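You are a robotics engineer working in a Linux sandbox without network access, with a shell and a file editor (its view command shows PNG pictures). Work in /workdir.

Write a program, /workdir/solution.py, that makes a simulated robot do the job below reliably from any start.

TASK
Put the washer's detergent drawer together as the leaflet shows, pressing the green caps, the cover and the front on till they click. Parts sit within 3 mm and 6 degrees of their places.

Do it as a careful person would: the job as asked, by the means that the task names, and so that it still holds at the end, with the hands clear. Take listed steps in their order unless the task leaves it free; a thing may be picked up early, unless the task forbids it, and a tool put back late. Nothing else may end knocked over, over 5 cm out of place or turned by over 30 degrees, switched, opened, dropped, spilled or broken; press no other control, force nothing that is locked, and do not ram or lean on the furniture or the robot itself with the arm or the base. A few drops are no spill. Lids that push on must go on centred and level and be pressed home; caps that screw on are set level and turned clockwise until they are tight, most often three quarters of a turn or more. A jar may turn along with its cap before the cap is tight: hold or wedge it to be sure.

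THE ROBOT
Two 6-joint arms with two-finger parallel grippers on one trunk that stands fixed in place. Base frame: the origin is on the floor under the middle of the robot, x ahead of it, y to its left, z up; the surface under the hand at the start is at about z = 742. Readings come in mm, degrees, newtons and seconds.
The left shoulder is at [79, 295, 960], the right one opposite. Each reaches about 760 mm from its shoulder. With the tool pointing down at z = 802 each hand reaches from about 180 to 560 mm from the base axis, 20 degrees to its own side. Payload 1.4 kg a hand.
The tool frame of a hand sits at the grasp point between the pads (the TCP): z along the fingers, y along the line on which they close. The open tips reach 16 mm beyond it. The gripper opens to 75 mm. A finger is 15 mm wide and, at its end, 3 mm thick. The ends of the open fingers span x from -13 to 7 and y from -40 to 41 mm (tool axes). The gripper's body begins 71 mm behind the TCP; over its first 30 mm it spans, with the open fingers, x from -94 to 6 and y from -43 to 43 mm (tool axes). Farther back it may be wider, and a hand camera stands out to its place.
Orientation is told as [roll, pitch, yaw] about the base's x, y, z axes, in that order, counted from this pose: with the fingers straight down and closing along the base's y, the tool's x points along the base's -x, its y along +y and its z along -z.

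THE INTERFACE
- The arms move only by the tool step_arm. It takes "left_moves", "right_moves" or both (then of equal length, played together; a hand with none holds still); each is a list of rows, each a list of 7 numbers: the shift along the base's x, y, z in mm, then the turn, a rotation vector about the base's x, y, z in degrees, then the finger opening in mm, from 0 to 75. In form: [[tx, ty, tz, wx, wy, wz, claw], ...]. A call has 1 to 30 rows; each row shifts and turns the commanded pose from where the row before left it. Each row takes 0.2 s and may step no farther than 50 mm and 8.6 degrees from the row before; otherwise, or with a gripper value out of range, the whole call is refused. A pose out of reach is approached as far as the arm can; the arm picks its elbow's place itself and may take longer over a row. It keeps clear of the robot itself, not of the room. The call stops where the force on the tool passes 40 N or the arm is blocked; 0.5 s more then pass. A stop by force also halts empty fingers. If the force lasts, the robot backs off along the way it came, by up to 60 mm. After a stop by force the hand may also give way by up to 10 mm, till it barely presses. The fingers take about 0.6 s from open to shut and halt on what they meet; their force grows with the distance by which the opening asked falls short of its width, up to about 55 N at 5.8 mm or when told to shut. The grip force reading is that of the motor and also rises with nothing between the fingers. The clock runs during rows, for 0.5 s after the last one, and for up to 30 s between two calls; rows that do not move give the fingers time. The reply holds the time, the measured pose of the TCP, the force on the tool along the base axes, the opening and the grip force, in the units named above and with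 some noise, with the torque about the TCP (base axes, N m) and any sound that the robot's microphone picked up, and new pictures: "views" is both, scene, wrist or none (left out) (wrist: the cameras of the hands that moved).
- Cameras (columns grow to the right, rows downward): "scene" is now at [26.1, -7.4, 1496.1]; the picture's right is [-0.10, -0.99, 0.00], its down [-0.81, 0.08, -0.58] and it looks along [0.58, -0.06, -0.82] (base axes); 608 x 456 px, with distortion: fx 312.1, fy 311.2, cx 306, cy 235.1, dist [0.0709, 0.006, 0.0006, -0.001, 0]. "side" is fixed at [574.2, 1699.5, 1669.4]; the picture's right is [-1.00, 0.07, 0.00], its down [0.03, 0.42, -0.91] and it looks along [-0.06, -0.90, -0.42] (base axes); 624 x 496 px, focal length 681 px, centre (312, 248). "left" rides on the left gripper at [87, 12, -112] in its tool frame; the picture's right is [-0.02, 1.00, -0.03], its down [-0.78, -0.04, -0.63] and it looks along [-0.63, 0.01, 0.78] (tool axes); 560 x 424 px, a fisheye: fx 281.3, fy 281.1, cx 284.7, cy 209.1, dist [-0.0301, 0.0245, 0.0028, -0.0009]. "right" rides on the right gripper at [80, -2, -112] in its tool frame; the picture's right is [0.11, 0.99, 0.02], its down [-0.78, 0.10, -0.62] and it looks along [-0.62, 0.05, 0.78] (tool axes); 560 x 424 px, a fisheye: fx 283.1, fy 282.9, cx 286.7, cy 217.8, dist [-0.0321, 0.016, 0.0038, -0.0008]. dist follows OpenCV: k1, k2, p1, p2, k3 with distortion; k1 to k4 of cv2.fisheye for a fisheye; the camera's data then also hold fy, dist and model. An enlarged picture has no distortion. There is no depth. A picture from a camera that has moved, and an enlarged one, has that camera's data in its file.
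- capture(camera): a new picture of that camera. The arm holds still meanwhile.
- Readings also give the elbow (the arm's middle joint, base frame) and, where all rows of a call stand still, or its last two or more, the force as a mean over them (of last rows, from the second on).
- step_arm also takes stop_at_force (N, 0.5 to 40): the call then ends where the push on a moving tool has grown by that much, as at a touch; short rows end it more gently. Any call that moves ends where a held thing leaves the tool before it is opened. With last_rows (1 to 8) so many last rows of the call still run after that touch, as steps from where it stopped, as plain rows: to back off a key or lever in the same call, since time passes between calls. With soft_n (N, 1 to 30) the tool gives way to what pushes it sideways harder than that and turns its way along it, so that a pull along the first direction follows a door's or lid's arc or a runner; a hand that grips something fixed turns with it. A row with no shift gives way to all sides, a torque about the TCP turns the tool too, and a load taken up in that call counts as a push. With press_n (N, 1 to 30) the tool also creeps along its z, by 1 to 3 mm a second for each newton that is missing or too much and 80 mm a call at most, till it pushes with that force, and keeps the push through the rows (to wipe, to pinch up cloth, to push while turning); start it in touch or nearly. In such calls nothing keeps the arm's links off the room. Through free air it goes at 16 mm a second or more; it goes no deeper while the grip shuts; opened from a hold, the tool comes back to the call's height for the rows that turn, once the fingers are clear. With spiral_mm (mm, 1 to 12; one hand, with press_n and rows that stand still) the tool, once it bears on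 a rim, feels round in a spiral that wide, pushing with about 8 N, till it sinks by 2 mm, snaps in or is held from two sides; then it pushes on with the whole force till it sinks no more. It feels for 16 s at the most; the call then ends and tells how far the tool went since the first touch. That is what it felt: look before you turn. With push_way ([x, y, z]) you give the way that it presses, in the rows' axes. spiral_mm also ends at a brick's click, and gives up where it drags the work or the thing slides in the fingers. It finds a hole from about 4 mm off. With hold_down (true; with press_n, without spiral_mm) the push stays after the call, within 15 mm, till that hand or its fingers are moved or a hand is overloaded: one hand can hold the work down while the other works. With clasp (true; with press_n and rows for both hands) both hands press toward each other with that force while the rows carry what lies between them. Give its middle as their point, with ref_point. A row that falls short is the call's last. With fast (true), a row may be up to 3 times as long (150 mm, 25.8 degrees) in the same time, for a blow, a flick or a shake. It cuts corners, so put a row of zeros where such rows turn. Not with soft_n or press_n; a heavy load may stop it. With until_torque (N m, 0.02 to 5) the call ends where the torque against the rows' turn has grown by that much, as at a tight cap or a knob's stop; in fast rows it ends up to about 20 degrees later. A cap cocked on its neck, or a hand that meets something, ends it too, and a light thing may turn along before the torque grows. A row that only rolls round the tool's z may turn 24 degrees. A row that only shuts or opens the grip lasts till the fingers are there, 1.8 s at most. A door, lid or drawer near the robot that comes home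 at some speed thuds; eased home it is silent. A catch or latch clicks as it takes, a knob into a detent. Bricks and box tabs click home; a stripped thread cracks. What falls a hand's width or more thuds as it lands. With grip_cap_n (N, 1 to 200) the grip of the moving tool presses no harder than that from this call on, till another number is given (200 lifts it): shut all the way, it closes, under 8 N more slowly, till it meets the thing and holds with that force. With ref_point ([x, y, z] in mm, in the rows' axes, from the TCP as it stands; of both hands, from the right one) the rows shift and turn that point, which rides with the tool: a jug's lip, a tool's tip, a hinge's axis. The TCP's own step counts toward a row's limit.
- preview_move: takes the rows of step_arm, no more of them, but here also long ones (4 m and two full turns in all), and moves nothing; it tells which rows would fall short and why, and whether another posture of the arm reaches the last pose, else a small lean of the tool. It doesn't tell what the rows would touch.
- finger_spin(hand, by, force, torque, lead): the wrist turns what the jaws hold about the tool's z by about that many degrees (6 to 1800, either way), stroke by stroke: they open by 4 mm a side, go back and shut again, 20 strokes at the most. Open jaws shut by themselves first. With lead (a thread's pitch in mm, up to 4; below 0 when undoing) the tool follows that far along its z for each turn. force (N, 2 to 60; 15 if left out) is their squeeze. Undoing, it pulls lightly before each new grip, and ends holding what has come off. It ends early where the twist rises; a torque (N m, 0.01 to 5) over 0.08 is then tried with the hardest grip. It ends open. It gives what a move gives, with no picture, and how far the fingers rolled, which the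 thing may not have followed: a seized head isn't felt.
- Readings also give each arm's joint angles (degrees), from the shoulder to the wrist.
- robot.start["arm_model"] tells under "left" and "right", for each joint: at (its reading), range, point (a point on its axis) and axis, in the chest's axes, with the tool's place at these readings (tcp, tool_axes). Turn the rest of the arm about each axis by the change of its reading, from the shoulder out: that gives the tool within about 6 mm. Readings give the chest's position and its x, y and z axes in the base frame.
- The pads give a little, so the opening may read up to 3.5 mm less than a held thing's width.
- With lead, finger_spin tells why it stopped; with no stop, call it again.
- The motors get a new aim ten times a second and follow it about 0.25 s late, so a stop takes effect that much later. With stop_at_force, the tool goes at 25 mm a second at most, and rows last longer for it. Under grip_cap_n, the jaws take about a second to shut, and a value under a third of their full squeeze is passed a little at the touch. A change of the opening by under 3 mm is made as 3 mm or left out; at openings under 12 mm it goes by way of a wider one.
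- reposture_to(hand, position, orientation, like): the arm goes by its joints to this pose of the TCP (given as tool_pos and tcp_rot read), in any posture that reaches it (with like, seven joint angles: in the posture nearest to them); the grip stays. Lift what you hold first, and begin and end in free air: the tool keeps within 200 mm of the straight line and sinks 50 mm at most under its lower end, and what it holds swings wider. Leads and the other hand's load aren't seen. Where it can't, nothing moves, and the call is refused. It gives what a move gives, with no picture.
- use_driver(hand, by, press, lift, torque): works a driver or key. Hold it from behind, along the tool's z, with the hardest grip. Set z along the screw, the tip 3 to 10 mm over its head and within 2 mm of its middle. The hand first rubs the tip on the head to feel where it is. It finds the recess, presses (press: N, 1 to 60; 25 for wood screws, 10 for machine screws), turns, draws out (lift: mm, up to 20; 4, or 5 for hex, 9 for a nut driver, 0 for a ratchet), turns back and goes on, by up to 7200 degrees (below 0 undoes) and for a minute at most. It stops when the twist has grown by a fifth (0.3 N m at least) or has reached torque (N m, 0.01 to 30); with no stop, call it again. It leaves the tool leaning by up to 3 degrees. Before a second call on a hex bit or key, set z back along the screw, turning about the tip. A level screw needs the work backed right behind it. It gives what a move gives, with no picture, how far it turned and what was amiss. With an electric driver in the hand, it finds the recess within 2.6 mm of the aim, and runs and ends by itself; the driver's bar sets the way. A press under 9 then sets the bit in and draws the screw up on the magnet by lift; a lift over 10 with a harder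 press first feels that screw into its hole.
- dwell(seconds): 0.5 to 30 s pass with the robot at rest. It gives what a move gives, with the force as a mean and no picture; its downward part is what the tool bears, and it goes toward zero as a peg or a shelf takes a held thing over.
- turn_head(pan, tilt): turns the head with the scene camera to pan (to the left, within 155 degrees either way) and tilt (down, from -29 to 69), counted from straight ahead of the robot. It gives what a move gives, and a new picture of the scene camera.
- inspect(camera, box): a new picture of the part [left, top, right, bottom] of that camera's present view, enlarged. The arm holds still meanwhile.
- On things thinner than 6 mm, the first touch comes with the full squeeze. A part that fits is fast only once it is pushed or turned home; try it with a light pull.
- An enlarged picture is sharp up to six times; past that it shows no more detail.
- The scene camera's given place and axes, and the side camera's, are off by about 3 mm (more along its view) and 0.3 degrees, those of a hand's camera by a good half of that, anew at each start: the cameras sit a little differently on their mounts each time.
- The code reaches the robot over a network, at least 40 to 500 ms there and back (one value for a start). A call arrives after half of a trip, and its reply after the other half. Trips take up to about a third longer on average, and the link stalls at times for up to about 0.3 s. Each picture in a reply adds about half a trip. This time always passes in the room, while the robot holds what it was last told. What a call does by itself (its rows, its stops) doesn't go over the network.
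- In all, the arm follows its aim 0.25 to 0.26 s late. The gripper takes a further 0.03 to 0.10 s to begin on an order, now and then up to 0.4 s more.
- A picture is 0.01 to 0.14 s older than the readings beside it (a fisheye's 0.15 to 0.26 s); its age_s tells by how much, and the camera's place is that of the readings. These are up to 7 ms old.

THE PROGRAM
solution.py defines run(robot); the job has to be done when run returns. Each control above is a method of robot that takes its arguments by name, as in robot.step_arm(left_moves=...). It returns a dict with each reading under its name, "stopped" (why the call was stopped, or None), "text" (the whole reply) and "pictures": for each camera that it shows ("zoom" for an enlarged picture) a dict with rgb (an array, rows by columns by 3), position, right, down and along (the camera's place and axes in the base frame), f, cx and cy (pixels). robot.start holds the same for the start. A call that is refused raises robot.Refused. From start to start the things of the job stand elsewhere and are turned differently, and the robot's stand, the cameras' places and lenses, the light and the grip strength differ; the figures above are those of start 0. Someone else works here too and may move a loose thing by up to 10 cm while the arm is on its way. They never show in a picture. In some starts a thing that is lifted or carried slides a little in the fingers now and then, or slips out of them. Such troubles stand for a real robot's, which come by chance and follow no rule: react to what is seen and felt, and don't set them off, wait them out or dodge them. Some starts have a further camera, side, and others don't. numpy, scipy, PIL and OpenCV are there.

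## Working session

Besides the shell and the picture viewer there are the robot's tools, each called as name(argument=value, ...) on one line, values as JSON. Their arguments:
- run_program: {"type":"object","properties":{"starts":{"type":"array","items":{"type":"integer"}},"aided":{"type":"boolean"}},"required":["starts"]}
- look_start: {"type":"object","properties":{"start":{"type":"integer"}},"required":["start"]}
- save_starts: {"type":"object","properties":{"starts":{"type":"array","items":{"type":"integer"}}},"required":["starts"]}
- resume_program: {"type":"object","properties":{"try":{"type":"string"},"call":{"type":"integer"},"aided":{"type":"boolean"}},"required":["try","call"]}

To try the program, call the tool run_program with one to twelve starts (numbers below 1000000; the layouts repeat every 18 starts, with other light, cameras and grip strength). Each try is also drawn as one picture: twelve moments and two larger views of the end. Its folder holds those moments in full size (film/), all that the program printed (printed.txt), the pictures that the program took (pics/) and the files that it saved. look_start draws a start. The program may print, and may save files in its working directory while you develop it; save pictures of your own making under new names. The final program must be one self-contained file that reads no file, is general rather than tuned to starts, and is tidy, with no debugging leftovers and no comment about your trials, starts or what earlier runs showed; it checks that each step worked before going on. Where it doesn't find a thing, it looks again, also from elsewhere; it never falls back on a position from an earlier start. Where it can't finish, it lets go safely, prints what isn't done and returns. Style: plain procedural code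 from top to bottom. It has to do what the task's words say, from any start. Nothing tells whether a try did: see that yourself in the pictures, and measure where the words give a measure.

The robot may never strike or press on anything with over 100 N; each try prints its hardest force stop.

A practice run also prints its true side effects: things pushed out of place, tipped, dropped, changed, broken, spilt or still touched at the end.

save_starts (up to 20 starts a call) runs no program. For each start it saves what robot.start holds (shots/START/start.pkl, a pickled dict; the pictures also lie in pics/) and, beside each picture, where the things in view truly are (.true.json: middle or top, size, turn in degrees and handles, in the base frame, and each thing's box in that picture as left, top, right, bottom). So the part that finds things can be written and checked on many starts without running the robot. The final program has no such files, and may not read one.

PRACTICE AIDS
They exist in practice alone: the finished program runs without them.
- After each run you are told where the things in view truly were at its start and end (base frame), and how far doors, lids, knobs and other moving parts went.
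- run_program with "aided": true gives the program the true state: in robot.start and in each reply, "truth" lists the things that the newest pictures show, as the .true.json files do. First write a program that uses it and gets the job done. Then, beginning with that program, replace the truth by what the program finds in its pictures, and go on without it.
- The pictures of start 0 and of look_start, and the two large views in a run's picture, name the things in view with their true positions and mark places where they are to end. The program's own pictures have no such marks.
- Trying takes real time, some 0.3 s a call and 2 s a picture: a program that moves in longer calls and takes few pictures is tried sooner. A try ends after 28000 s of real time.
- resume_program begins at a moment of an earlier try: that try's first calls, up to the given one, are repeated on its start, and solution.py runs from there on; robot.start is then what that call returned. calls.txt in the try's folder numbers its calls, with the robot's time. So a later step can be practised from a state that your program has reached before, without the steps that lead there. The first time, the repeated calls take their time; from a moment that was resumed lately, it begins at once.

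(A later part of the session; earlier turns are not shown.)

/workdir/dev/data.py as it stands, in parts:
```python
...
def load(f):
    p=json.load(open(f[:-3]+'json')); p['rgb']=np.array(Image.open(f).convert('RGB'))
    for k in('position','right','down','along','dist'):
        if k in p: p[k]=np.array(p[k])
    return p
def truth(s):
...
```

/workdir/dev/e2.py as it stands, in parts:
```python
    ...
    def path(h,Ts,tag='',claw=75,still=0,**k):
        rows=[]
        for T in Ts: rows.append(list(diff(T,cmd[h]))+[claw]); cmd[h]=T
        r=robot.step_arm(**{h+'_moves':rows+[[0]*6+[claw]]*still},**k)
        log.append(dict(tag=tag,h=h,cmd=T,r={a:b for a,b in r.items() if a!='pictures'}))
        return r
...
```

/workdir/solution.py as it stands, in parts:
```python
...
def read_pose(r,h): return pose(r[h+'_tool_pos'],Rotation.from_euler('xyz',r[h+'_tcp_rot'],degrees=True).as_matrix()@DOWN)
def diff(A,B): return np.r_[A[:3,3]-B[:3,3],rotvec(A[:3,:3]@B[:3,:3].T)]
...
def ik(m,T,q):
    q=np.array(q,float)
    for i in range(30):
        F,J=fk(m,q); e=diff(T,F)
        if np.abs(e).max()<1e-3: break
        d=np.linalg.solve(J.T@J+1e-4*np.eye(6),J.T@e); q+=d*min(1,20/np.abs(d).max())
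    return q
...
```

View /workdir/start0/pics/000_scene.png

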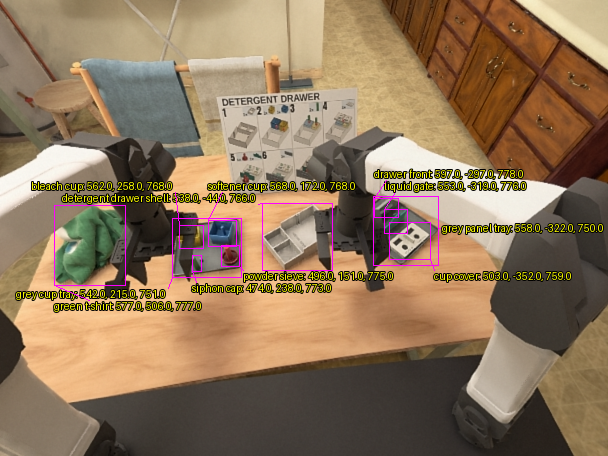

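```bash
cd /workdir && cat dev/data.py mont.py && ls runs runs/004_start18 runs/004_start18/pics runs/005_start0/pics runs/006_start1 && cat solution.py | head -80 && python3 -c "
import pickle
s=pickle.load(open('shots/0/start.pkl','rb'))
print(s.keys()); print(s['text'])
for k,p in s['pictures'].items(): print(k,{a:b for a,b in p.items() if a!='rgb'})
print(s['arm_model']['left'])
"
```

```text
import json,glob,numpy as np
from PIL import Image
NAMES={'detergent drawer shell':'shell','softener cup':'blue','bleach cup':'yellow','liquid gate':'gate','powder sieve':'sieve','siphon cap':'cap','cup cover':'cover','drawer front':'front','grey cup tray':'cuptray','grey panel tray':'paneltray'}
def load(f):
    p=json.load(open(f[:-3]+'json')); p['rgb']=np.array(Image.open(f).convert('RGB'))
    for k in('position','right','down','along','dist'):
        if k in p: p[k]=np.array(p[k])
    return p
def truth(s):
    th={}
    for f in glob.glob(f'/workdir/shots/{s%18}/pics/*.true.json'):
        for t in json.load(open(f))['things']:
            if t['name'] in NAMES: th[(NAMES[t['name']],tuple(t['centre']))]=t
    out={}
    for k in sorted(th): out[k[0] if k[0] not in out else k[0]+'2']=th[k]
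    return out
import sys,numpy as np
from PIL import Image
def mont(files,out,cols=3,scale=1.0):
    ims=[Image.open(f).convert('RGB') if isinstance(f,str) else Image.fromarray(f) for f in files]
    ims=[i.resize((int(i.width*scale),int(i.height*scale)),Image.LANCZOS) if scale!=1 else i for i in ims]
    w=max(i.width for i in ims);h=max(i.height for i in ims)
    M=Image.new('RGB',(w*min(cols,len(ims)),h*((len(ims)+cols-1)//cols)))
    for k,i in enumerate(ims): M.paste(i,(k%cols*w,k//cols*h))
    M.save(out)
if __name__=='__main__':
    mont(sys.argv[4:],sys.argv[1],int(sys.argv[2]),float(sys.argv[3]))
runs:
002_start1
003_start0
004_start18
004_start19
004_start20
004_start21
004_start22
004_start23
004_start24
004_start25
004_start26
004_start27
004_start28
004_start29
005_start0
006_start1

runs/004_start18:
calls.txt
film
film.png
pics
printed.txt
solution.py
truth.json

runs/004_start18/pics:
000_left.json
000_left.png
000_right.json
000_right.png
000_scene.json
000_scene.png
000_side.json
000_side.png
002_scene.json
002_scene.png
003_zoom.json
003_zoom.png
004_zoom.json
004_zoom.png
005_zoom.json
005_zoom.png
006_zoom.json
006_zoom.png

runs/005_start0/pics:
000_left.json
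000_left.png
000_right.json
000_right.png
000_scene.json
000_scene.png
000_side.json
000_side.png
002_scene.json
002_scene.png
007_right.json
007_right.png
011_right.json
011_right.png
014_right.json
014_right.png
018_right.json
018_right.png
019_right.json
019_right.png
022_right.json
022_right.png
026_right.json
026_right.png
029_right.json
029_right.png
030_right.json
030_right.png
034_right.json
034_right.png
037_right.json
037_right.png
041_right.json
041_right.png
042_right.json
042_right.png
045_right.json
045_right.png
049_right.json
049_right.png
052_right.json
052_right.png
053_right.json
053_right.png
057_right.json
057_right.png
060_right.json
060_right.png
064_right.json
064_right.png
065_right.json
065_right.png
068_right.json
068_right.png
072_right.json
072_right.png
075_right.json
075_right.png
076_right.json
076_right.png
076_scene.json
076_scene.png
077_zoom.json
077_zoom.png
078_right.json
078_right.png
078_scene.json
078_scene.png
079_zoom.json
079_zoom.png
080_right.json
080_right.png
080_scene.json
080_scene.png
081_zoom.json
081_zoom.png
082_right.json
082_right.png
082_scene.json
082_scene.png
083_zoom.json
083_zoom.png
084_right.json
084_right.png
084_scene.json
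084_scene.png
085_zoom.json
085_zoom.png
086_right.json
086_right.png
086_scene.json
086_scene.png
087_zoom.json
087_zoom.png
089_right.json
089_right.png
090_zoom.json
090_zoom.png
091_zoom.json
091_zoom.png
092_zoom.json
092_zoom.png
093_right.json
093_right.png
095_zoom.json
095_zoom.png
096_zoom.json
096_zoom.png
097_zoom.json
097_zoom.png
098_right.json
098_right.png
100_zoom.json
100_zoom.png
101_zoom.json
101_zoom.png
102_zoom.json
102_zoom.png
103_right.json
103_right.png
104_zoom.json
104_zoom.png
105_zoom.json
105_zoom.png
106_zoom.json
106_zoom.png
107_right.json
107_right.png
108_zoom.json
108_zoom.png
109_zoom.json
109_zoom.png
111_zoom.json
111_zoom.png
113_left.json
113_left.png
114_zoom.json
114_zoom.png
115_zoom.json
115_zoom.png
116_zoom.json
116_zoom.png
117_zoom.json
117_zoom.png
118_left.json
118_left.png
120_zoom.json
120_zoom.png
121_zoom.json
121_zoom.png
122_zoom.json
122_zoom.png
123_zoom.json
123_zoom.png
124_left.json
124_left.png
126_zoom.json
126_zoom.png
127_zoom.json
127_zoom.png
128_zoom.json
128_zoom.png
129_zoom.json
129_zoom.png

runs/006_start1:
calls.txt
film
film.png
log.pkl
pics
printed.txt
shots.pkl
solution.py
import numpy as np, cv2
from scipy.spatial.transform import Rotation
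DOWN=np.diag([-1.,1.,-1.])
def rot(v): return cv2.Rodrigues(np.radians(np.asarray(v,float)))[0]
def rotvec(R): return np.degrees(Rotation.from_matrix(R).as_rotvec())
def pose(p=(0,0,0),R=None):
    T=np.eye(4); T[:3,3]=p
    if R is not None: T[:3,:3]=R
    return T
def inv(T): return pose(-T[:3,:3].T@T[:3,3],T[:3,:3].T)
def apply(T,P): return np.asarray(P,float)@T[:3,:3].T+T[:3,3]
def read_pose(r,h): return pose(r[h+'_tool_pos'],Rotation.from_euler('xyz',r[h+'_tcp_rot'],degrees=True).as_matrix()@DOWN)
def diff(A,B): return np.r_[A[:3,3]-B[:3,3],rotvec(A[:3,:3]@B[:3,:3].T)]
def nudge(T,d): return pose(T[:3,3]+d[:3],rot(d[3:6])@T[:3,:3])
def cam_pose(p):
    U,_,V=np.linalg.svd(np.array([p['right'],p['down'],p['along']],float).T)
    return pose(p['position'],U@V)
def pixels(p,q):
    q=np.atleast_2d(q); z=np.maximum(q[:,2],1e-3); x,y=q[:,0]/z,q[:,1]/z
    k=p.get('dist')
    if p.get('model')=='fisheye':
        r=np.hypot(x,y)+1e-12; t=np.arctan(r); g=t*(1+k[0]*t**2+k[1]*t**4+k[2]*t**6+k[3]*t**8)/r
        x,y=x*g,y*g
    elif k is not None:
        r=x*x+y*y; g=1+k[0]*r+k[1]*r*r+k[4]*r**3
        x,y=x*g+2*k[2]*x*y+k[3]*(r+2*x*x),y*g+k[2]*(r+2*y*y)+2*k[3]*x*y
    return np.c_[p['f']*x+p['cx'],p.get('fy',p['f'])*y+p['cy']]
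def fk(m,q):
    T=np.eye(4); ax=[];pt=[]
    for j,a in zip((0,1,3,4,5,6),q):
        w=np.array(m['axis'][j]); w/=np.linalg.norm(w); c=np.array(m['point'][j])+[0,0,960]
        ax.append(T[:3,:3]@w); pt.append(apply(T,c))
        R=rot(w*(a-m['at'][j])); T=T@pose(c-R@c,R)
    U,_,V=np.linalg.svd(np.array(m['tool_axes']).T)
    T=T@pose(np.array(m['tcp'])+[0,0,960],U@V)
    ax=np.array(ax);pt=np.array(pt)
    return T,np.r_[np.radians(np.cross(ax,T[:3,3]-pt)).T,ax.T]
def ik(m,T,q):
    q=np.array(q,float)
    for i in range(30):
        F,J=fk(m,q); e=diff(T,F)
        if np.abs(e).max()<1e-3: break
        d=np.linalg.solve(J.T@J+1e-4*np.eye(6),J.T@e); q+=d*min(1,20/np.abs(d).max())
    return q
import pickle
def run(robot):
    r=robot.start; log=[]; AM=r['arm_model']
    cmd={h:read_pose(r,h) for h in('left','right')}
    def path(h,Ts,tag='',claw=75,still=0,**k):
        rows=[]
        for T in Ts: rows.append(list(diff(T,cmd[h]))+[claw]); cmd[h]=T
        r=robot.step_arm(**{h+'_moves':rows+[[0]*6+[claw]]*still},**k)
        log.append(dict(tag=tag,h=h,cmd=T,r={a:b for a,b in r.items() if a!='pictures'}))
        return r
    def go(h,T,tag='',n=None,**k):
        d=diff(T,cmd[h]); n=n or int(max(np.linalg.norm(d[:3])/35,np.linalg.norm(d[3:])/7))+1
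        return path(h,[nudge(cmd[h],d*(i+1)/n) for i in range(n)],tag,**k)
    def tool(p,yaw=0,lean=0,az=0): return pose(p,rot(-lean*np.array([-np.sin(np.radians(az)),np.cos(np.radians(az)),0]))@rot([0,0,yaw])@DOWN)
    shots=[]
    def zoom(cam,p,P,w,r,h):
        u,v=pixels(p,apply(inv(cam_pose(p)),P))[0]; H,W=p['rgb'].shape[:2]
        u=np.clip(u,w,W-w);v=np.clip(v,w*.757,H-w*.757)
        z=robot.inspect(camera=cam,box=[int(u-w),int(v-w*.757),int(u+w),int(v+w*.757)])['pictures']['zoom']
        shots.append((cam,h,z,read_pose(r,h),r[h+'_opening']))
    go('left',tool([230,480,960]))
    sc=robot.turn_head(pan=0,tilt=55)['pictures']['scene']
    T=tool([330,0,810],45)
    up=lambda T,z,x=0,y=0: nudge(T,np.array([x,y,z,0,0,0.]))
    for i in range(8):
        go('right',up(T,20,i*.3)); r=go('right',up(T,0,i*.3),'desc',n=8)
    for i in range(4):
        go('right',up(T,20,0,i*.5)); r=go('right',up(T,0,0,i*.5),'descslow',n=25)
    for i in range(8): go('right',up(T,-1-i,0,1.5),'step')
    q=np.delete(r['right_joint angles'],2)
    for i in range(8):
        G=up(T,0,i*.3,-i*.3); q=ik(AM['right'],G,q)
        path('right',[fk(AM['right'],q+a*np.array([.5,1,-1,.7,.5,.5])*(-1)**k)[0] for k,a in enumerate(np.linspace(1.6,0,14))],'dither')
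    for i in range(8):
        G=up(T,0,i*.3,-i*.3); q=ik(AM['right'],G,q)
        path('right',[fk(AM['right'],q-a*np.array([.5,1,1,-.7,.5,.5]))[0] for a in (2.5,2.5,2,1.5,1,.5,0)],'oneway')
dict_keys(['stopped', 'text', 't', 'left_tool_pos', 'left_tcp_rot', 'left_wrist_force', 'left_moment', 'left_opening', 'left_finger_force', 'left_joint angles', 'left_elbow', 'right_tool_pos', 'right_tcp_rot', 'right_wrist_force', 'right_moment', 'right_opening', 'right_finger_force', 'right_joint angles', 'right_elbow', 'chest position', 'chest axes', 'head pan, tilt', 'pictures', 'arm_model'])
t: 0.0
left_tool_pos: [330.4, 218.2, 966.2]
left_tcp_rot: [0.1, -0.1, 0.1]
left_wrist_force: [0.3, -0.2, 0.8]
left_moment: [0.0, 0.02, -0.03]
left_opening: 75.0
left_finger_force: 0.0
left_joint angles: [14.6, 11.5, 0.0, 95.0, 73.4, 90.1, 14.7]
left_elbow: [130.1, 282.0, 1219.0]
right_tool_pos: [310.5, -123.1, 966.0]
right_tcp_rot: [-0.2, 0.0, 0.1]
right_wrist_force: [-0.6, -0.3, -0.6]
right_moment: [0.0, 0.03, -0.01]
right_opening: 75.0
right_finger_force: 0.0
right_joint angles: [31.1, 15.8, 0.0, 89.7, 74.6, 90.2, 31.0]
right_elbow: [137.9, -253.1, 1214.0]
chest position: [0.2, 0.0, 960.0]
chest axes: [[1.0, -0.0001, 0.0], [0.0001, 1.0, 0.0], [0.0, 0.0, 1.0]]
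head pan, tilt: [-5.9, 54.6]
scene {'position': array([  26.1,   -7.4, 1496.1]), 'right': array([-0.1021, -0.9948,  0.    ]), 'down': array([-0.8112,  0.0833, -0.5787]), 'along': array([ 0.5757, -0.0591, -0.8155]), 'f': 312.1, 'cx': 306.0, 'cy': 235.1, 'fy': 311.2, 'dist': array([ 0.0709,  0.006 ,  0.0006, -0.001 ,  0.    ]), 'model': 'radial', 'age_s': 0.12}
right {'position': array([ 230.4, -124.5, 1077.3]), 'right': array([-0.1094,  0.9936, -0.0278]), 'down': array([0.7788, 0.1031, 0.6187]), 'along': array([ 0.6176,  0.046 , -0.7852]), 'f': 283.1, 'cx': 286.7, 'cy': 217.8, 'fy': 282.9, 'dist': array([-0.0321,  0.016 ,  0.0038, -0.0008]), 'model': 'fisheye', 'age_s': 0.182}
left {'position': array([ 244.2,  231.5, 1078.8]), 'right': array([0.022 , 0.9993, 0.028 ]), 'down': array([ 0.7773, -0.0347,  0.6282]), 'along': array([ 0.6288,  0.008 , -0.7776]), 'f': 281.3, 'cx': 284.7, 'cy': 209.1, 'fy': 281.1, 'dist': array([-0.0301,  0.0245,  0.0028, -0.0009]), 'model': 'fisheye', 'age_s': 0.163}
side {'position': array([ 574.2, 1699.5, 1669.4]), 'right': array([-0.9975,  0.07  ,  0.    ]), 'down': array([ 0.0295,  0.4206, -0.9068]), 'along': array([-0.0635, -0.9045, -0.4216]), 'f': 681.4, 'cx': 312.0, 'cy': 248.0, 'age_s': 0.123}
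{'at': [14.64, 11.51, 0.01, 95.03, 73.42, 90.15, 14.7], 'range': [[-148.0, 173.0], [-88.0, 118.0], [0.0, 0.0], [2.0, 175.0], [-88.0, 88.0], [2.0, 178.0], [-118.0, 118.0]], 'point': [[60.0, 300.0, -40.9], [79.3, 294.9, 0.0], [79.3, 294.9, 0.0], [130.3, 281.6, 258.7], [374.1, 217.9, 246.5], [412.4, 208.0, 172.5], [374.2, 218.0, 137.2]], 'axis': [[0.0, 0.0, -1.0], [0.2528, 0.9675, 0.0], [0.0, 0.0, 0.0], [0.2528, 0.9675, 0.0], [0.2528, 0.9675, 0.0], [0.9675, -0.2528, 0.0007], [-0.0014, -0.0023, 1.0]], 'slides': [False, False, False, False, False, False, False], 'tcp': [330.4, 218.3, 6.1], 'tool_axes': [[-1.0, -0.001, -0.0014], [-0.001, 1.0, 0.0023], [0.0014, 0.0023, -1.0]]}
```

```bash
cd /workdir && python3 mont.py /tmp/m1.png 2 1.3 runs/004_start18/pics/00{3,4,5,6}_zoom.png && python3 -c "
import sys; sys.path.insert(0,'dev')
import data
for s in range(18):
    t=data.truth(s)
    print(s,' '.join(f\"{k}:{int(v['centre'][0])},{int(v['centre'][1])}/{v.get('yaw')}\" for k,v in t.items() if 'tray' not in k))
print(data.truth(0))
"
```

```text
0 blue:568,172/-103.0 cap:474,238/101.0 cap2:489,261/-180.0 cover:503,-352/126.0 front:597,-297/-54.0 gate:553,-319/126.0 shell:538,-44/30.0 sieve:496,151/165.0 yellow:562,258/11.0
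1 blue:536,239/80.0 cap:450,331/-39.0 cap2:486,290/-72.0 cover:547,-208/96.0 front:653,-220/-93.0 gate:604,-218/87.0 shell:543,-11/74.0 sieve:453,220/11.0 yellow:536,327/63.0
2 blue:511,271/155.0 cap:405,376/52.0 cap2:429,338/59.0 cover:394,-208/97.0 front:496,-188/-84.0 gate:467,-189/91.0 shell:548,110/92.0 sieve:439,246/-169.0 yellow:487,357/-140.0
3 blue:510,246/85.0 cap:463,296/-51.0 cap2:474,362/141.0 cover:522,-284/-69.0 front:633,-268/-82.0 gate:565,-257/-61.0 shell:607,-43/-99.0 sieve:443,260/31.0 yellow:556,309/-122.0
4 blue:539,174/96.0 cap:468,295/-68.0 cap2:481,245/-134.0 cover:530,-243/96.0 front:649,-218/-80.0 gate:602,-226/-106.0 shell:506,29/96.0 sieve:469,180/34.0 yellow:559,257/24.0
5 blue:510,285/-169.0 cap:427,337/-82.0 cap2:429,296/-133.0 cover:446,-174/84.0 front:568,-197/-92.0 gate:537,-191/81.0 shell:538,49/-180.0 sieve:451,257/-14.0 yellow:491,354/-81.0
6 blue:578,233/108.0 cap:457,308/-163.0 cap2:477,254/179.0 cover:435,-208/97.0 front:548,-188/-91.0 gate:487,-186/89.0 shell:531,60/-173.0 sieve:482,208/-85.0 yellow:539,298/-10.0
7 blue:547,233/0.0 cap:464,322/26.0 cap2:493,356/-1.0 cover:499,-194/101.0 front:611,-182/-76.0 gate:552,-184/102.0 shell:535,68/-7.0 sieve:463,263/58.0 yellow:572,313/-18.0
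8 blue:571,203/-101.0 cap:503,332/-151.0 cap2:517,267/-116.0 cover:544,-207/-81.0 front:659,-218/-96.0 gate:605,-202/-69.0 shell:517,34/179.0 sieve:490,202/-1.0 yellow:588,284/-91.0
9 blue:538,125/168.0 cap:487,225/-47.0 cap2:494,194/-178.0 cover:391,-365/78.0 front:506,-355/-94.0 gate:459,-352/86.0 shell:518,-97/-7.0 sieve:473,140/72.0 yellow:552,205/-173.0
10 blue:561,347/37.0 cap:426,407/-86.0 cap2:482,356/105.0 cover:500,-116/97.0 front:605,-67/-75.0 gate:558,-79/105.0 shell:562,140/-96.0 sieve:485,299/-21.0 yellow:518,413/75.0
11 blue:526,249/-143.0 cap:476,326/-69.0 cap2:490,352/-102.0 cover:489,-122/-167.0 front:530,-224/-149.0 gate:505,-183/31.0 shell:454,86/144.0 sieve:457,278/-97.0 yellow:566,324/-154.0
12 blue:494,265/-73.0 cap:409,340/-62.0 cap2:426,299/-20.0 cover:494,-225/-75.0 front:615,-202/-77.0 gate:555,-227/98.0 shell:545,95/130.0 sieve:401,246/-175.0 yellow:495,349/43.0
13 blue:509,319/-84.0 cap:371,364/-130.0 cap2:385,340/127.0 cover:494,-117/-74.0 front:588,-127/98.0 gate:560,-125/99.0 shell:529,139/56.0 sieve:434,277/-97.0 yellow:448,398/-116.0
14 blue:488,321/-172.0 cap:401,413/165.0 cap2:412,379/-34.0 cover:423,-181/91.0 front:554,-178/-90.0 gate:490,-195/85.0 shell:528,170/-97.0 sieve:420,315/148.0 yellow:512,400/91.0
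15 blue:511,212/149.0 cap:442,238/-100.0 cap2:449,287/38.0 cover:447,-282/78.0 front:564,-281/-92.0 gate:517,-279/107.0 shell:535,-12/13.0 sieve:432,197/85.0 yellow:535,287/138.0
16 blue:542,156/72.0 cap:462,237/41.0 cap2:486,275/62.0 cover:453,-348/108.0 front:569,-341/-75.0 gate:522,-354/105.0 shell:500,-53/133.0 sieve:478,172/109.0 yellow:564,243/40.0
17 blue:606,71/-114.0 cap:537,182/-122.0 cap2:556,154/-117.0 cover:472,-309/91.0 front:582,-349/77.0 gate:534,-339/77.0 shell:518,-124/176.0 sieve:542,101/-10.0 yellow:620,146/4.0
{'blue': {'name': 'softener cup', 'centre': [568.0, 172.0, 768.0], 'size': [56.0, 53.0, 45.0], 'yaw': -103.0, 'tilt': 0, 'foot_top_z': [746.0, 791.0], 'box': [225, 231, 264, 275]}, 'cap': {'name': 'siphon cap', 'centre': [474.0, 238.0, 773.0], 'size': [15.0, 15.0, 55.0], 'yaw': 101.0, 'tilt': 0, 'foot_top_z': [746.0, 800.0], 'box': [278, 191, 290, 222]}, 'cap2': {'name': 'siphon cap', 'centre': [489.0, 261.0, 773.0], 'size': [15.0, 15.0, 55.0], 'yaw': -180.0, 'tilt': 0, 'foot_top_z': [746.0, 800.0], 'box': [294, 199, 308, 230]}, 'cover': {'name': 'cup cover', 'centre': [503.0, -352.0, 759.0], 'size': [112.0, 60.0, 27.0], 'yaw': 126.0, 'tilt': 0, 'foot_top_z': [746.0, 772.0], 'box': [3, 201, 33, 246]}, 'cuptray': {'name': 'grey cup tray', 'centre': [542.0, 215.0, 751.0], 'size': [177.0, 167.0, 18.0], 'yaw': -87.0, 'tilt': 0, 'foot_top_z': [742.0, 760.0], 'box': [205, 182, 326, 269]}, 'front': {'name': 'drawer front', 'centre': [597.0, -297.0, 778.0], 'size': [140.0, 23.0, 65.0], 'yaw': -54.0, 'tilt': 0, 'foot_top_z': [746.0, 811.0], 'box': [29, 238, 68, 293]}, 'gate': {'name': 'liquid gate', 'centre': [553.0, -319.0, 776.0], 'size': [105.0, 3.0, 61.0], 'yaw': 126.0, 'tilt': 0, 'foot_top_z': [746.0, 807.0], 'box': [20, 228, 44, 266]}, 'paneltray':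 {'name': 'grey panel tray', 'centre': [558.0, -322.0, 750.0], 'size': [177.0, 197.0, 16.0], 'yaw': -53.0, 'tilt': 0, 'foot_top_z': [742.0, 758.0], 'box': [1, 190, 81, 284]}, 'shell': {'name': 'detergent drawer shell', 'centre': [538.0, -44.0, 766.0], 'size': [126.0, 179.0, 49.0], 'yaw': 30.0, 'tilt': 0, 'foot_top_z': [742.0, 791.0], 'box': [71, 186, 169, 285]}, 'sieve': {'name': 'powder sieve', 'centre': [496.0, 151.0, 775.0], 'size': [45.0, 45.0, 59.0], 'yaw': 165.0, 'tilt': 0, 'foot_top_z': [746.0, 805.0], 'box': [211, 198, 242, 240]}, 'yellow': {'name': 'bleach cup', 'centre': [562.0, 258.0, 768.0], 'size': [45.0, 53.0, 45.0], 'yaw': 11.0, 'tilt': 0, 'foot_top_z': [746.0, 791.0], 'box': [280, 226, 318, 270]}}
```

View /tmp/m1.png

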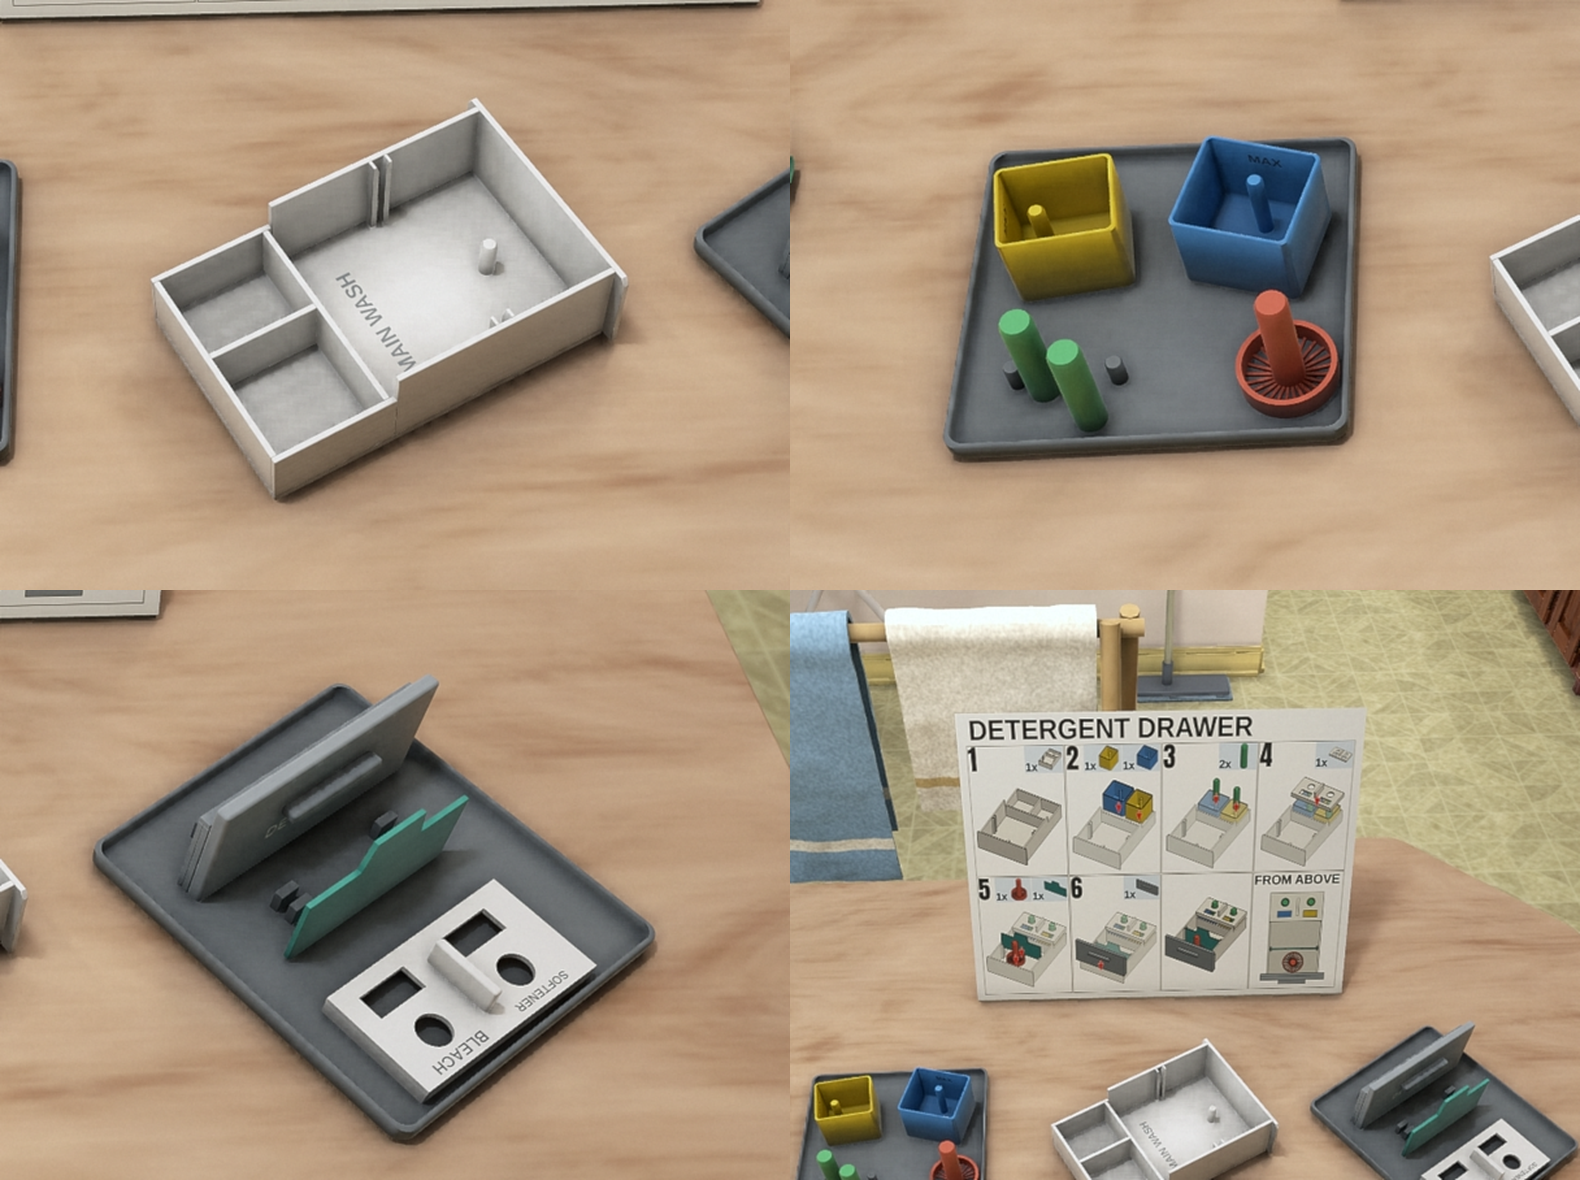

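```bash
cd /workdir && sed -n 80,120p solution.py; cp solution.py dev/exp006.py; python3 - <<'E'
import pickle,numpy as np,sys
sys.path.insert(0,'dev')
from exp006 import *
np.set_printoptions(precision=2,suppress=True,linewidth=200)
L=pickle.load(open('runs/006_start1/log.pkl','rb'))
AM=pickle.load(open('shots/1/start.pkl','rb'))['arm_model']
for e in L:
    if e['tag']:
        q=np.delete(e['r'][e['h']+'_joint angles'],2)
        qc=ik(AM[e['h']],e['cmd'],q); qr=ik(AM[e['h']],read_pose(e['r'],e['h']),q)
        print(e['tag'],e['cmd'][:3,3],diff(read_pose(e['r'],e['h']),e['cmd']),qr-qc,e['r'][e['h']+'_wrist_force'])
E
```

```text
        path('right',[fk(AM['right'],q-a*np.array([.5,1,1,-.7,.5,.5]))[0] for a in (2.5,2.5,2,1.5,1,.5,0)],'oneway')
    for yaw,lean,c in((90,0,75),(0,30,75),(-45,0,40),(45,-15,10),(90,30,75)):
        r=go('right',tool([330,-60,830],yaw,lean,0),claw=c,still=3,views='wrist'); P=apply(read_pose(r,'right'),[-15,0,-30])
        zoom('scene',sc,P,52,r,'right'); zoom('right',r['pictures']['right'],P,170,r,'right')
    go('right',tool([300,-150,880],90,45,90))
    for yaw,lean in((0,0),(-45,0),(-90,0),(-135,0),(50,0),(-90,30)):
        go('left',tool([300,60,850],yaw,lean,-90),still=2); r=robot.dwell(seconds=.5); p=robot.capture(camera='right')['pictures']['right']; P=apply(read_pose(r,'left'),[-15,0,-40])
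        zoom('right',p,P,110,r,'left')
    zoom('left',robot.capture(camera='left')['pictures']['left'],P,170,r,'left')
    pickle.dump((AM,log),open('log.pkl','wb'));pickle.dump(shots,open('shots.pkl','wb'))Traceback (most recent call last):
  File "<stdin>", line 8, in <module>
KeyError: 'tag'
```

```bash
cd /workdir && python3 - <<'E'
import pickle,numpy as np,sys
sys.path.insert(0,'dev')
from exp006 import *
np.set_printoptions(precision=2,suppress=True,linewidth=200)
AM,L=pickle.load(open('runs/006_start1/log.pkl','rb'))
for e in L:
    if e['tag']:
        q=np.delete(e['r'][e['h']+'_joint angles'],2)
        qc=ik(AM[e['h']],e['cmd'],q); qr=ik(AM[e['h']],read_pose(e['r'],e['h']),q)
        print(e['tag'],e['cmd'][:3,3],diff(read_pose(e['r'],e['h']),e['cmd']),qr-qc,e['r'][e['h']+'_wrist_force'])
print(L[5]['r']['text'])
E
```

```text
desc [330.   0. 810.] [ 1.2   1.3   2.6   0.28 -0.14 -0.1 ] [-0.04 -0.13 -0.45  0.27 -0.09  0.06] [0.6, -0.1, 1.0]
desc [330.3   0.  810. ] [ 1.3   1.5   2.9   0.21 -0.07  0.  ] [-0.03 -0.01 -0.73  0.53 -0.09 -0.03] [-1.0, -0.9, 0.1]
desc [330.6   0.  810. ] [ 1.6   0.9   1.9   0.21 -0.07 -0.1 ] [-0.12  0.02 -0.54  0.31 -0.09 -0.02] [0.4, 1.7, 0.8]
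desc [330.9   0.  810. ] [ 1.6   1.7   2.8   0.21 -0.07  0.  ] [-0.04  0.08 -0.87  0.58 -0.09 -0.04] [0.1, 0.3, 0.6]
desc [331.2   0.  810. ] [ 1.3   1.2   2.5   0.21 -0.07  0.1 ] [-0.04 -0.02 -0.61  0.42 -0.09 -0.14] [1.5, 2.9, 0.9]
desc [331.5   0.  810. ] [ 1.6   1.4   2.    0.28 -0.14  0.1 ] [-0.05  0.   -0.54  0.24 -0.09 -0.15] [-0.6, 0.2, 1.9]
desc [331.8   0.  810. ] [ 0.5   1.9   2.6   0.28 -0.14  0.1 ] [ 0.09 -0.13 -0.44  0.27 -0.09 -0.01] [-0.7, -0.3, 0.0]
desc [332.1   0.  810. ] [ 0.5   0.7   1.6   0.07  0.07 -0.  ] [-0.02  0.05 -0.48  0.43 -0.1  -0.02] [0.1, 0.4, 0.6]
descslow [330.   0. 810.] [1.5  0.1  3.   0.14 0.   0.1 ] [-0.16 -0.12 -0.54  0.55 -0.1  -0.26] [0.1, 0.3, 0.5]
descslow [330.    0.5 810. ] [ 2.    0.7   4.4   0.28 -0.14  0.1 ] [-0.15 -0.26 -0.65  0.61 -0.09 -0.25] [-1.1, -0.1, 1.4]
descslow [330.   1. 810.] [ 2.    0.8   2.9   0.21 -0.07  0.1 ] [-0.14 -0.01 -0.71  0.52 -0.09 -0.24] [-0.1, -0.8, 1.0]
descslow [330.    1.5 810. ] [1.6  0.1  2.4  0.14 0.   0.1 ] [-0.17 -0.05 -0.51  0.46 -0.1  -0.27] [0.0, -0.7, 1.2]
step [330.    1.5 809. ] [1.4  0.7  2.   0.14 0.   0.2 ] [-0.09  0.05 -0.6   0.44 -0.1  -0.29] [-1.0, -1.1, 0.5]
step [330.    1.5 808. ] [1.4  0.6  3.   0.14 0.   0.2 ] [-0.1  -0.05 -0.66  0.6  -0.1  -0.3 ] [-1.4, -0.6, 0.3]
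step [330.    1.5 807. ] [ 1.3   0.3   2.2  -0.07  0.21  0.1 ] [-0.13  0.26 -0.96  0.9  -0.11 -0.23] [-0.5, -1.7, -0.1]
step [330.    1.5 806. ] [ 2.5   1.2   2.3   0.28 -0.14  0.1 ] [-0.16  0.07 -0.74  0.37 -0.09 -0.26] [1.0, -0.1, 1.2]
step [330.    1.5 805. ] [2.   1.1  2.3  0.07 0.07 0.1 ] [-0.12  0.28 -1.07  0.79 -0.1  -0.22] [-1.4, -2.8, 0.5]
step [330.    1.5 804. ] [ 1.8   1.5   2.2   0.21 -0.07  0.2 ] [-0.06  0.12 -0.8   0.47 -0.09 -0.26] [1.2, -0.4, 0.2]
step [330.    1.5 803. ] [1.   0.3  1.1  0.14 0.   0.1 ] [-0.09 -0.   -0.28  0.18 -0.1  -0.19] [0.9, 0.7, 1.0]
step [330.    1.5 802. ] [ 1.3   0.6   1.7   0.21 -0.07  0.1 ] [-0.1  -0.06 -0.34  0.2  -0.09 -0.2 ] [0.6, 1.1, 1.8]
dither [330.  -0. 810.] [1.5  1.6  0.3  0.14 0.   0.1 ] [-0.03  0.36 -0.75  0.28 -0.1  -0.13] [1.6, 2.2, 0.4]
dither [330.3  -0.3 810. ] [ 0.2   1.   -0.7   0.07 -0.07  0.1 ] [ 0.08  0.16 -0.13 -0.12  0.   -0.02] [0.4, 0.6, 0.0]
dither [330.6  -0.6 810. ] [0.5  1.3  0.1  0.14 0.   0.1 ] [ 0.04  0.18 -0.37  0.08 -0.1  -0.06] [-1.5, -1.8, 1.0]
dither [330.9  -0.9 810. ] [-0.5   1.   -1.5  -0.21  0.21  0.2 ] [ 0.15  0.53 -0.53  0.31 -0.01 -0.05] [-1.8, -0.8, -0.1]
dither [331.2  -1.2 810. ] [ 0.8   1.9  -1.2   0.07  0.07  0.1 ] [ 0.06  0.54 -0.69  0.14 -0.1  -0.04] [-2.9, -2.8, -0.4]
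dither [331.5  -1.5 810. ] [ 0.6   2.5  -0.7   0.07  0.07 -0.1 ] [ 0.11  0.56 -0.85  0.29 -0.1   0.21] [2.3, 3.1, -1.2]
dither [331.8  -1.8 810. ] [ 1.2   1.4  -1.3  -0.    0.14  0.1 ] [-0.02  0.63 -0.8   0.27 -0.1  -0.12] [0.9, 0.8, -0.1]
dither [332.1  -2.1 810. ] [ 0.6   3.9  -1.2   0.14  0.14  0.  ] [ 0.21  0.84 -1.23  0.39 -0.2   0.21] [0.3, -1.1, 0.2]
oneway [330.  -0. 810.] [ 3.    3.4   1.7   0.78 -0.07  0.1 ] [-0.16  0.25 -0.98  0.11 -0.47 -0.26] [5.3, 6.0, -0.3]
oneway [330.3  -0.3 810. ] [1.5  2.8  0.9  0.42 0.   0.4 ] [ 0.03  0.31 -0.83  0.21 -0.29 -0.37] [-4.7, -6.6, 0.9]
oneway [330.6  -0.6 810. ] [1.3  3.1  2.1  0.57 0.   0.2 ] [ 0.02  0.12 -0.79  0.26 -0.38 -0.18] [2.2, 2.1, 0.1]
oneway [330.9  -0.9 810. ] [ 1.5   3.3   2.5   0.57 -0.14  0.1 ] [ 0.05  0.05 -0.78  0.22 -0.28 -0.05] [3.1, 3.2, 0.1]
oneway [331.2  -1.2 810. ] [ 1.2   3.7   2.6   0.5  -0.21  0.4 ] [ 0.18  0.07 -0.84  0.27 -0.18 -0.22] [2.3, 1.0, 0.6]
oneway [331.5  -1.5 810. ] [ 1.3   3.3   2.3   0.35 -0.07  0.3 ] [ 0.12  0.24 -1.05  0.5  -0.19 -0.18] [-3.3, -3.2, 0.4]
oneway [331.8  -1.8 810. ] [1.2  2.4  1.1  0.35 0.07 0.4 ] [ 0.03  0.28 -0.81  0.32 -0.29 -0.37] [-4.2, -5.3, 0.4]
oneway [332.1  -2.1 810. ] [ 1.4   3.3   2.9   0.35 -0.07  0.2 ] [ 0.1   0.21 -1.13  0.62 -0.19 -0.1 ] [-3.6, -3.0, 0.8]
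t: 13.9
left_tool_pos: [228.9, 481.6, 960.0]
left_tcp_rot: [-0.1, 0.1, 0.1]
left_wrist_force: [0.2, 0.7, -0.5]
left_moment: [0.01, 0.01, -0.02]
left_opening: 75.0
left_finger_force: 0.1
left_joint angles: [-40.4, 2.0, 0.0, 107.1, 71.0, 90.0, -40.3]
left_elbow: [82.0, 319.1, 1224.1]
right_tool_pos: [329.7, -1.2, 824.6]
right_tcp_rot: [0.0, 1.0, 45.0]
right_wrist_force: [-1.1, -1.3, -2.1]
right_moment: [0.04, -0.03, -0.02]
right_opening: 75.0
right_finger_force: 0.0
right_joint angles: [47.6, 46.3, 0.0, 75.6, 59.1, 89.9, 2.7]
right_elbow: [201.9, -144.0, 1143.0]
right joints allow a turn about the tool's z of: [120.0, -120.0]
chest position: [-0.1, -0.0, 960.1]
chest axes: [[1.0, 0.0, 0.0], [0.0, 1.0, 0.0], [0.0, 0.0, 1.0]]
head pan, tilt: [0.0, 55.0]
```

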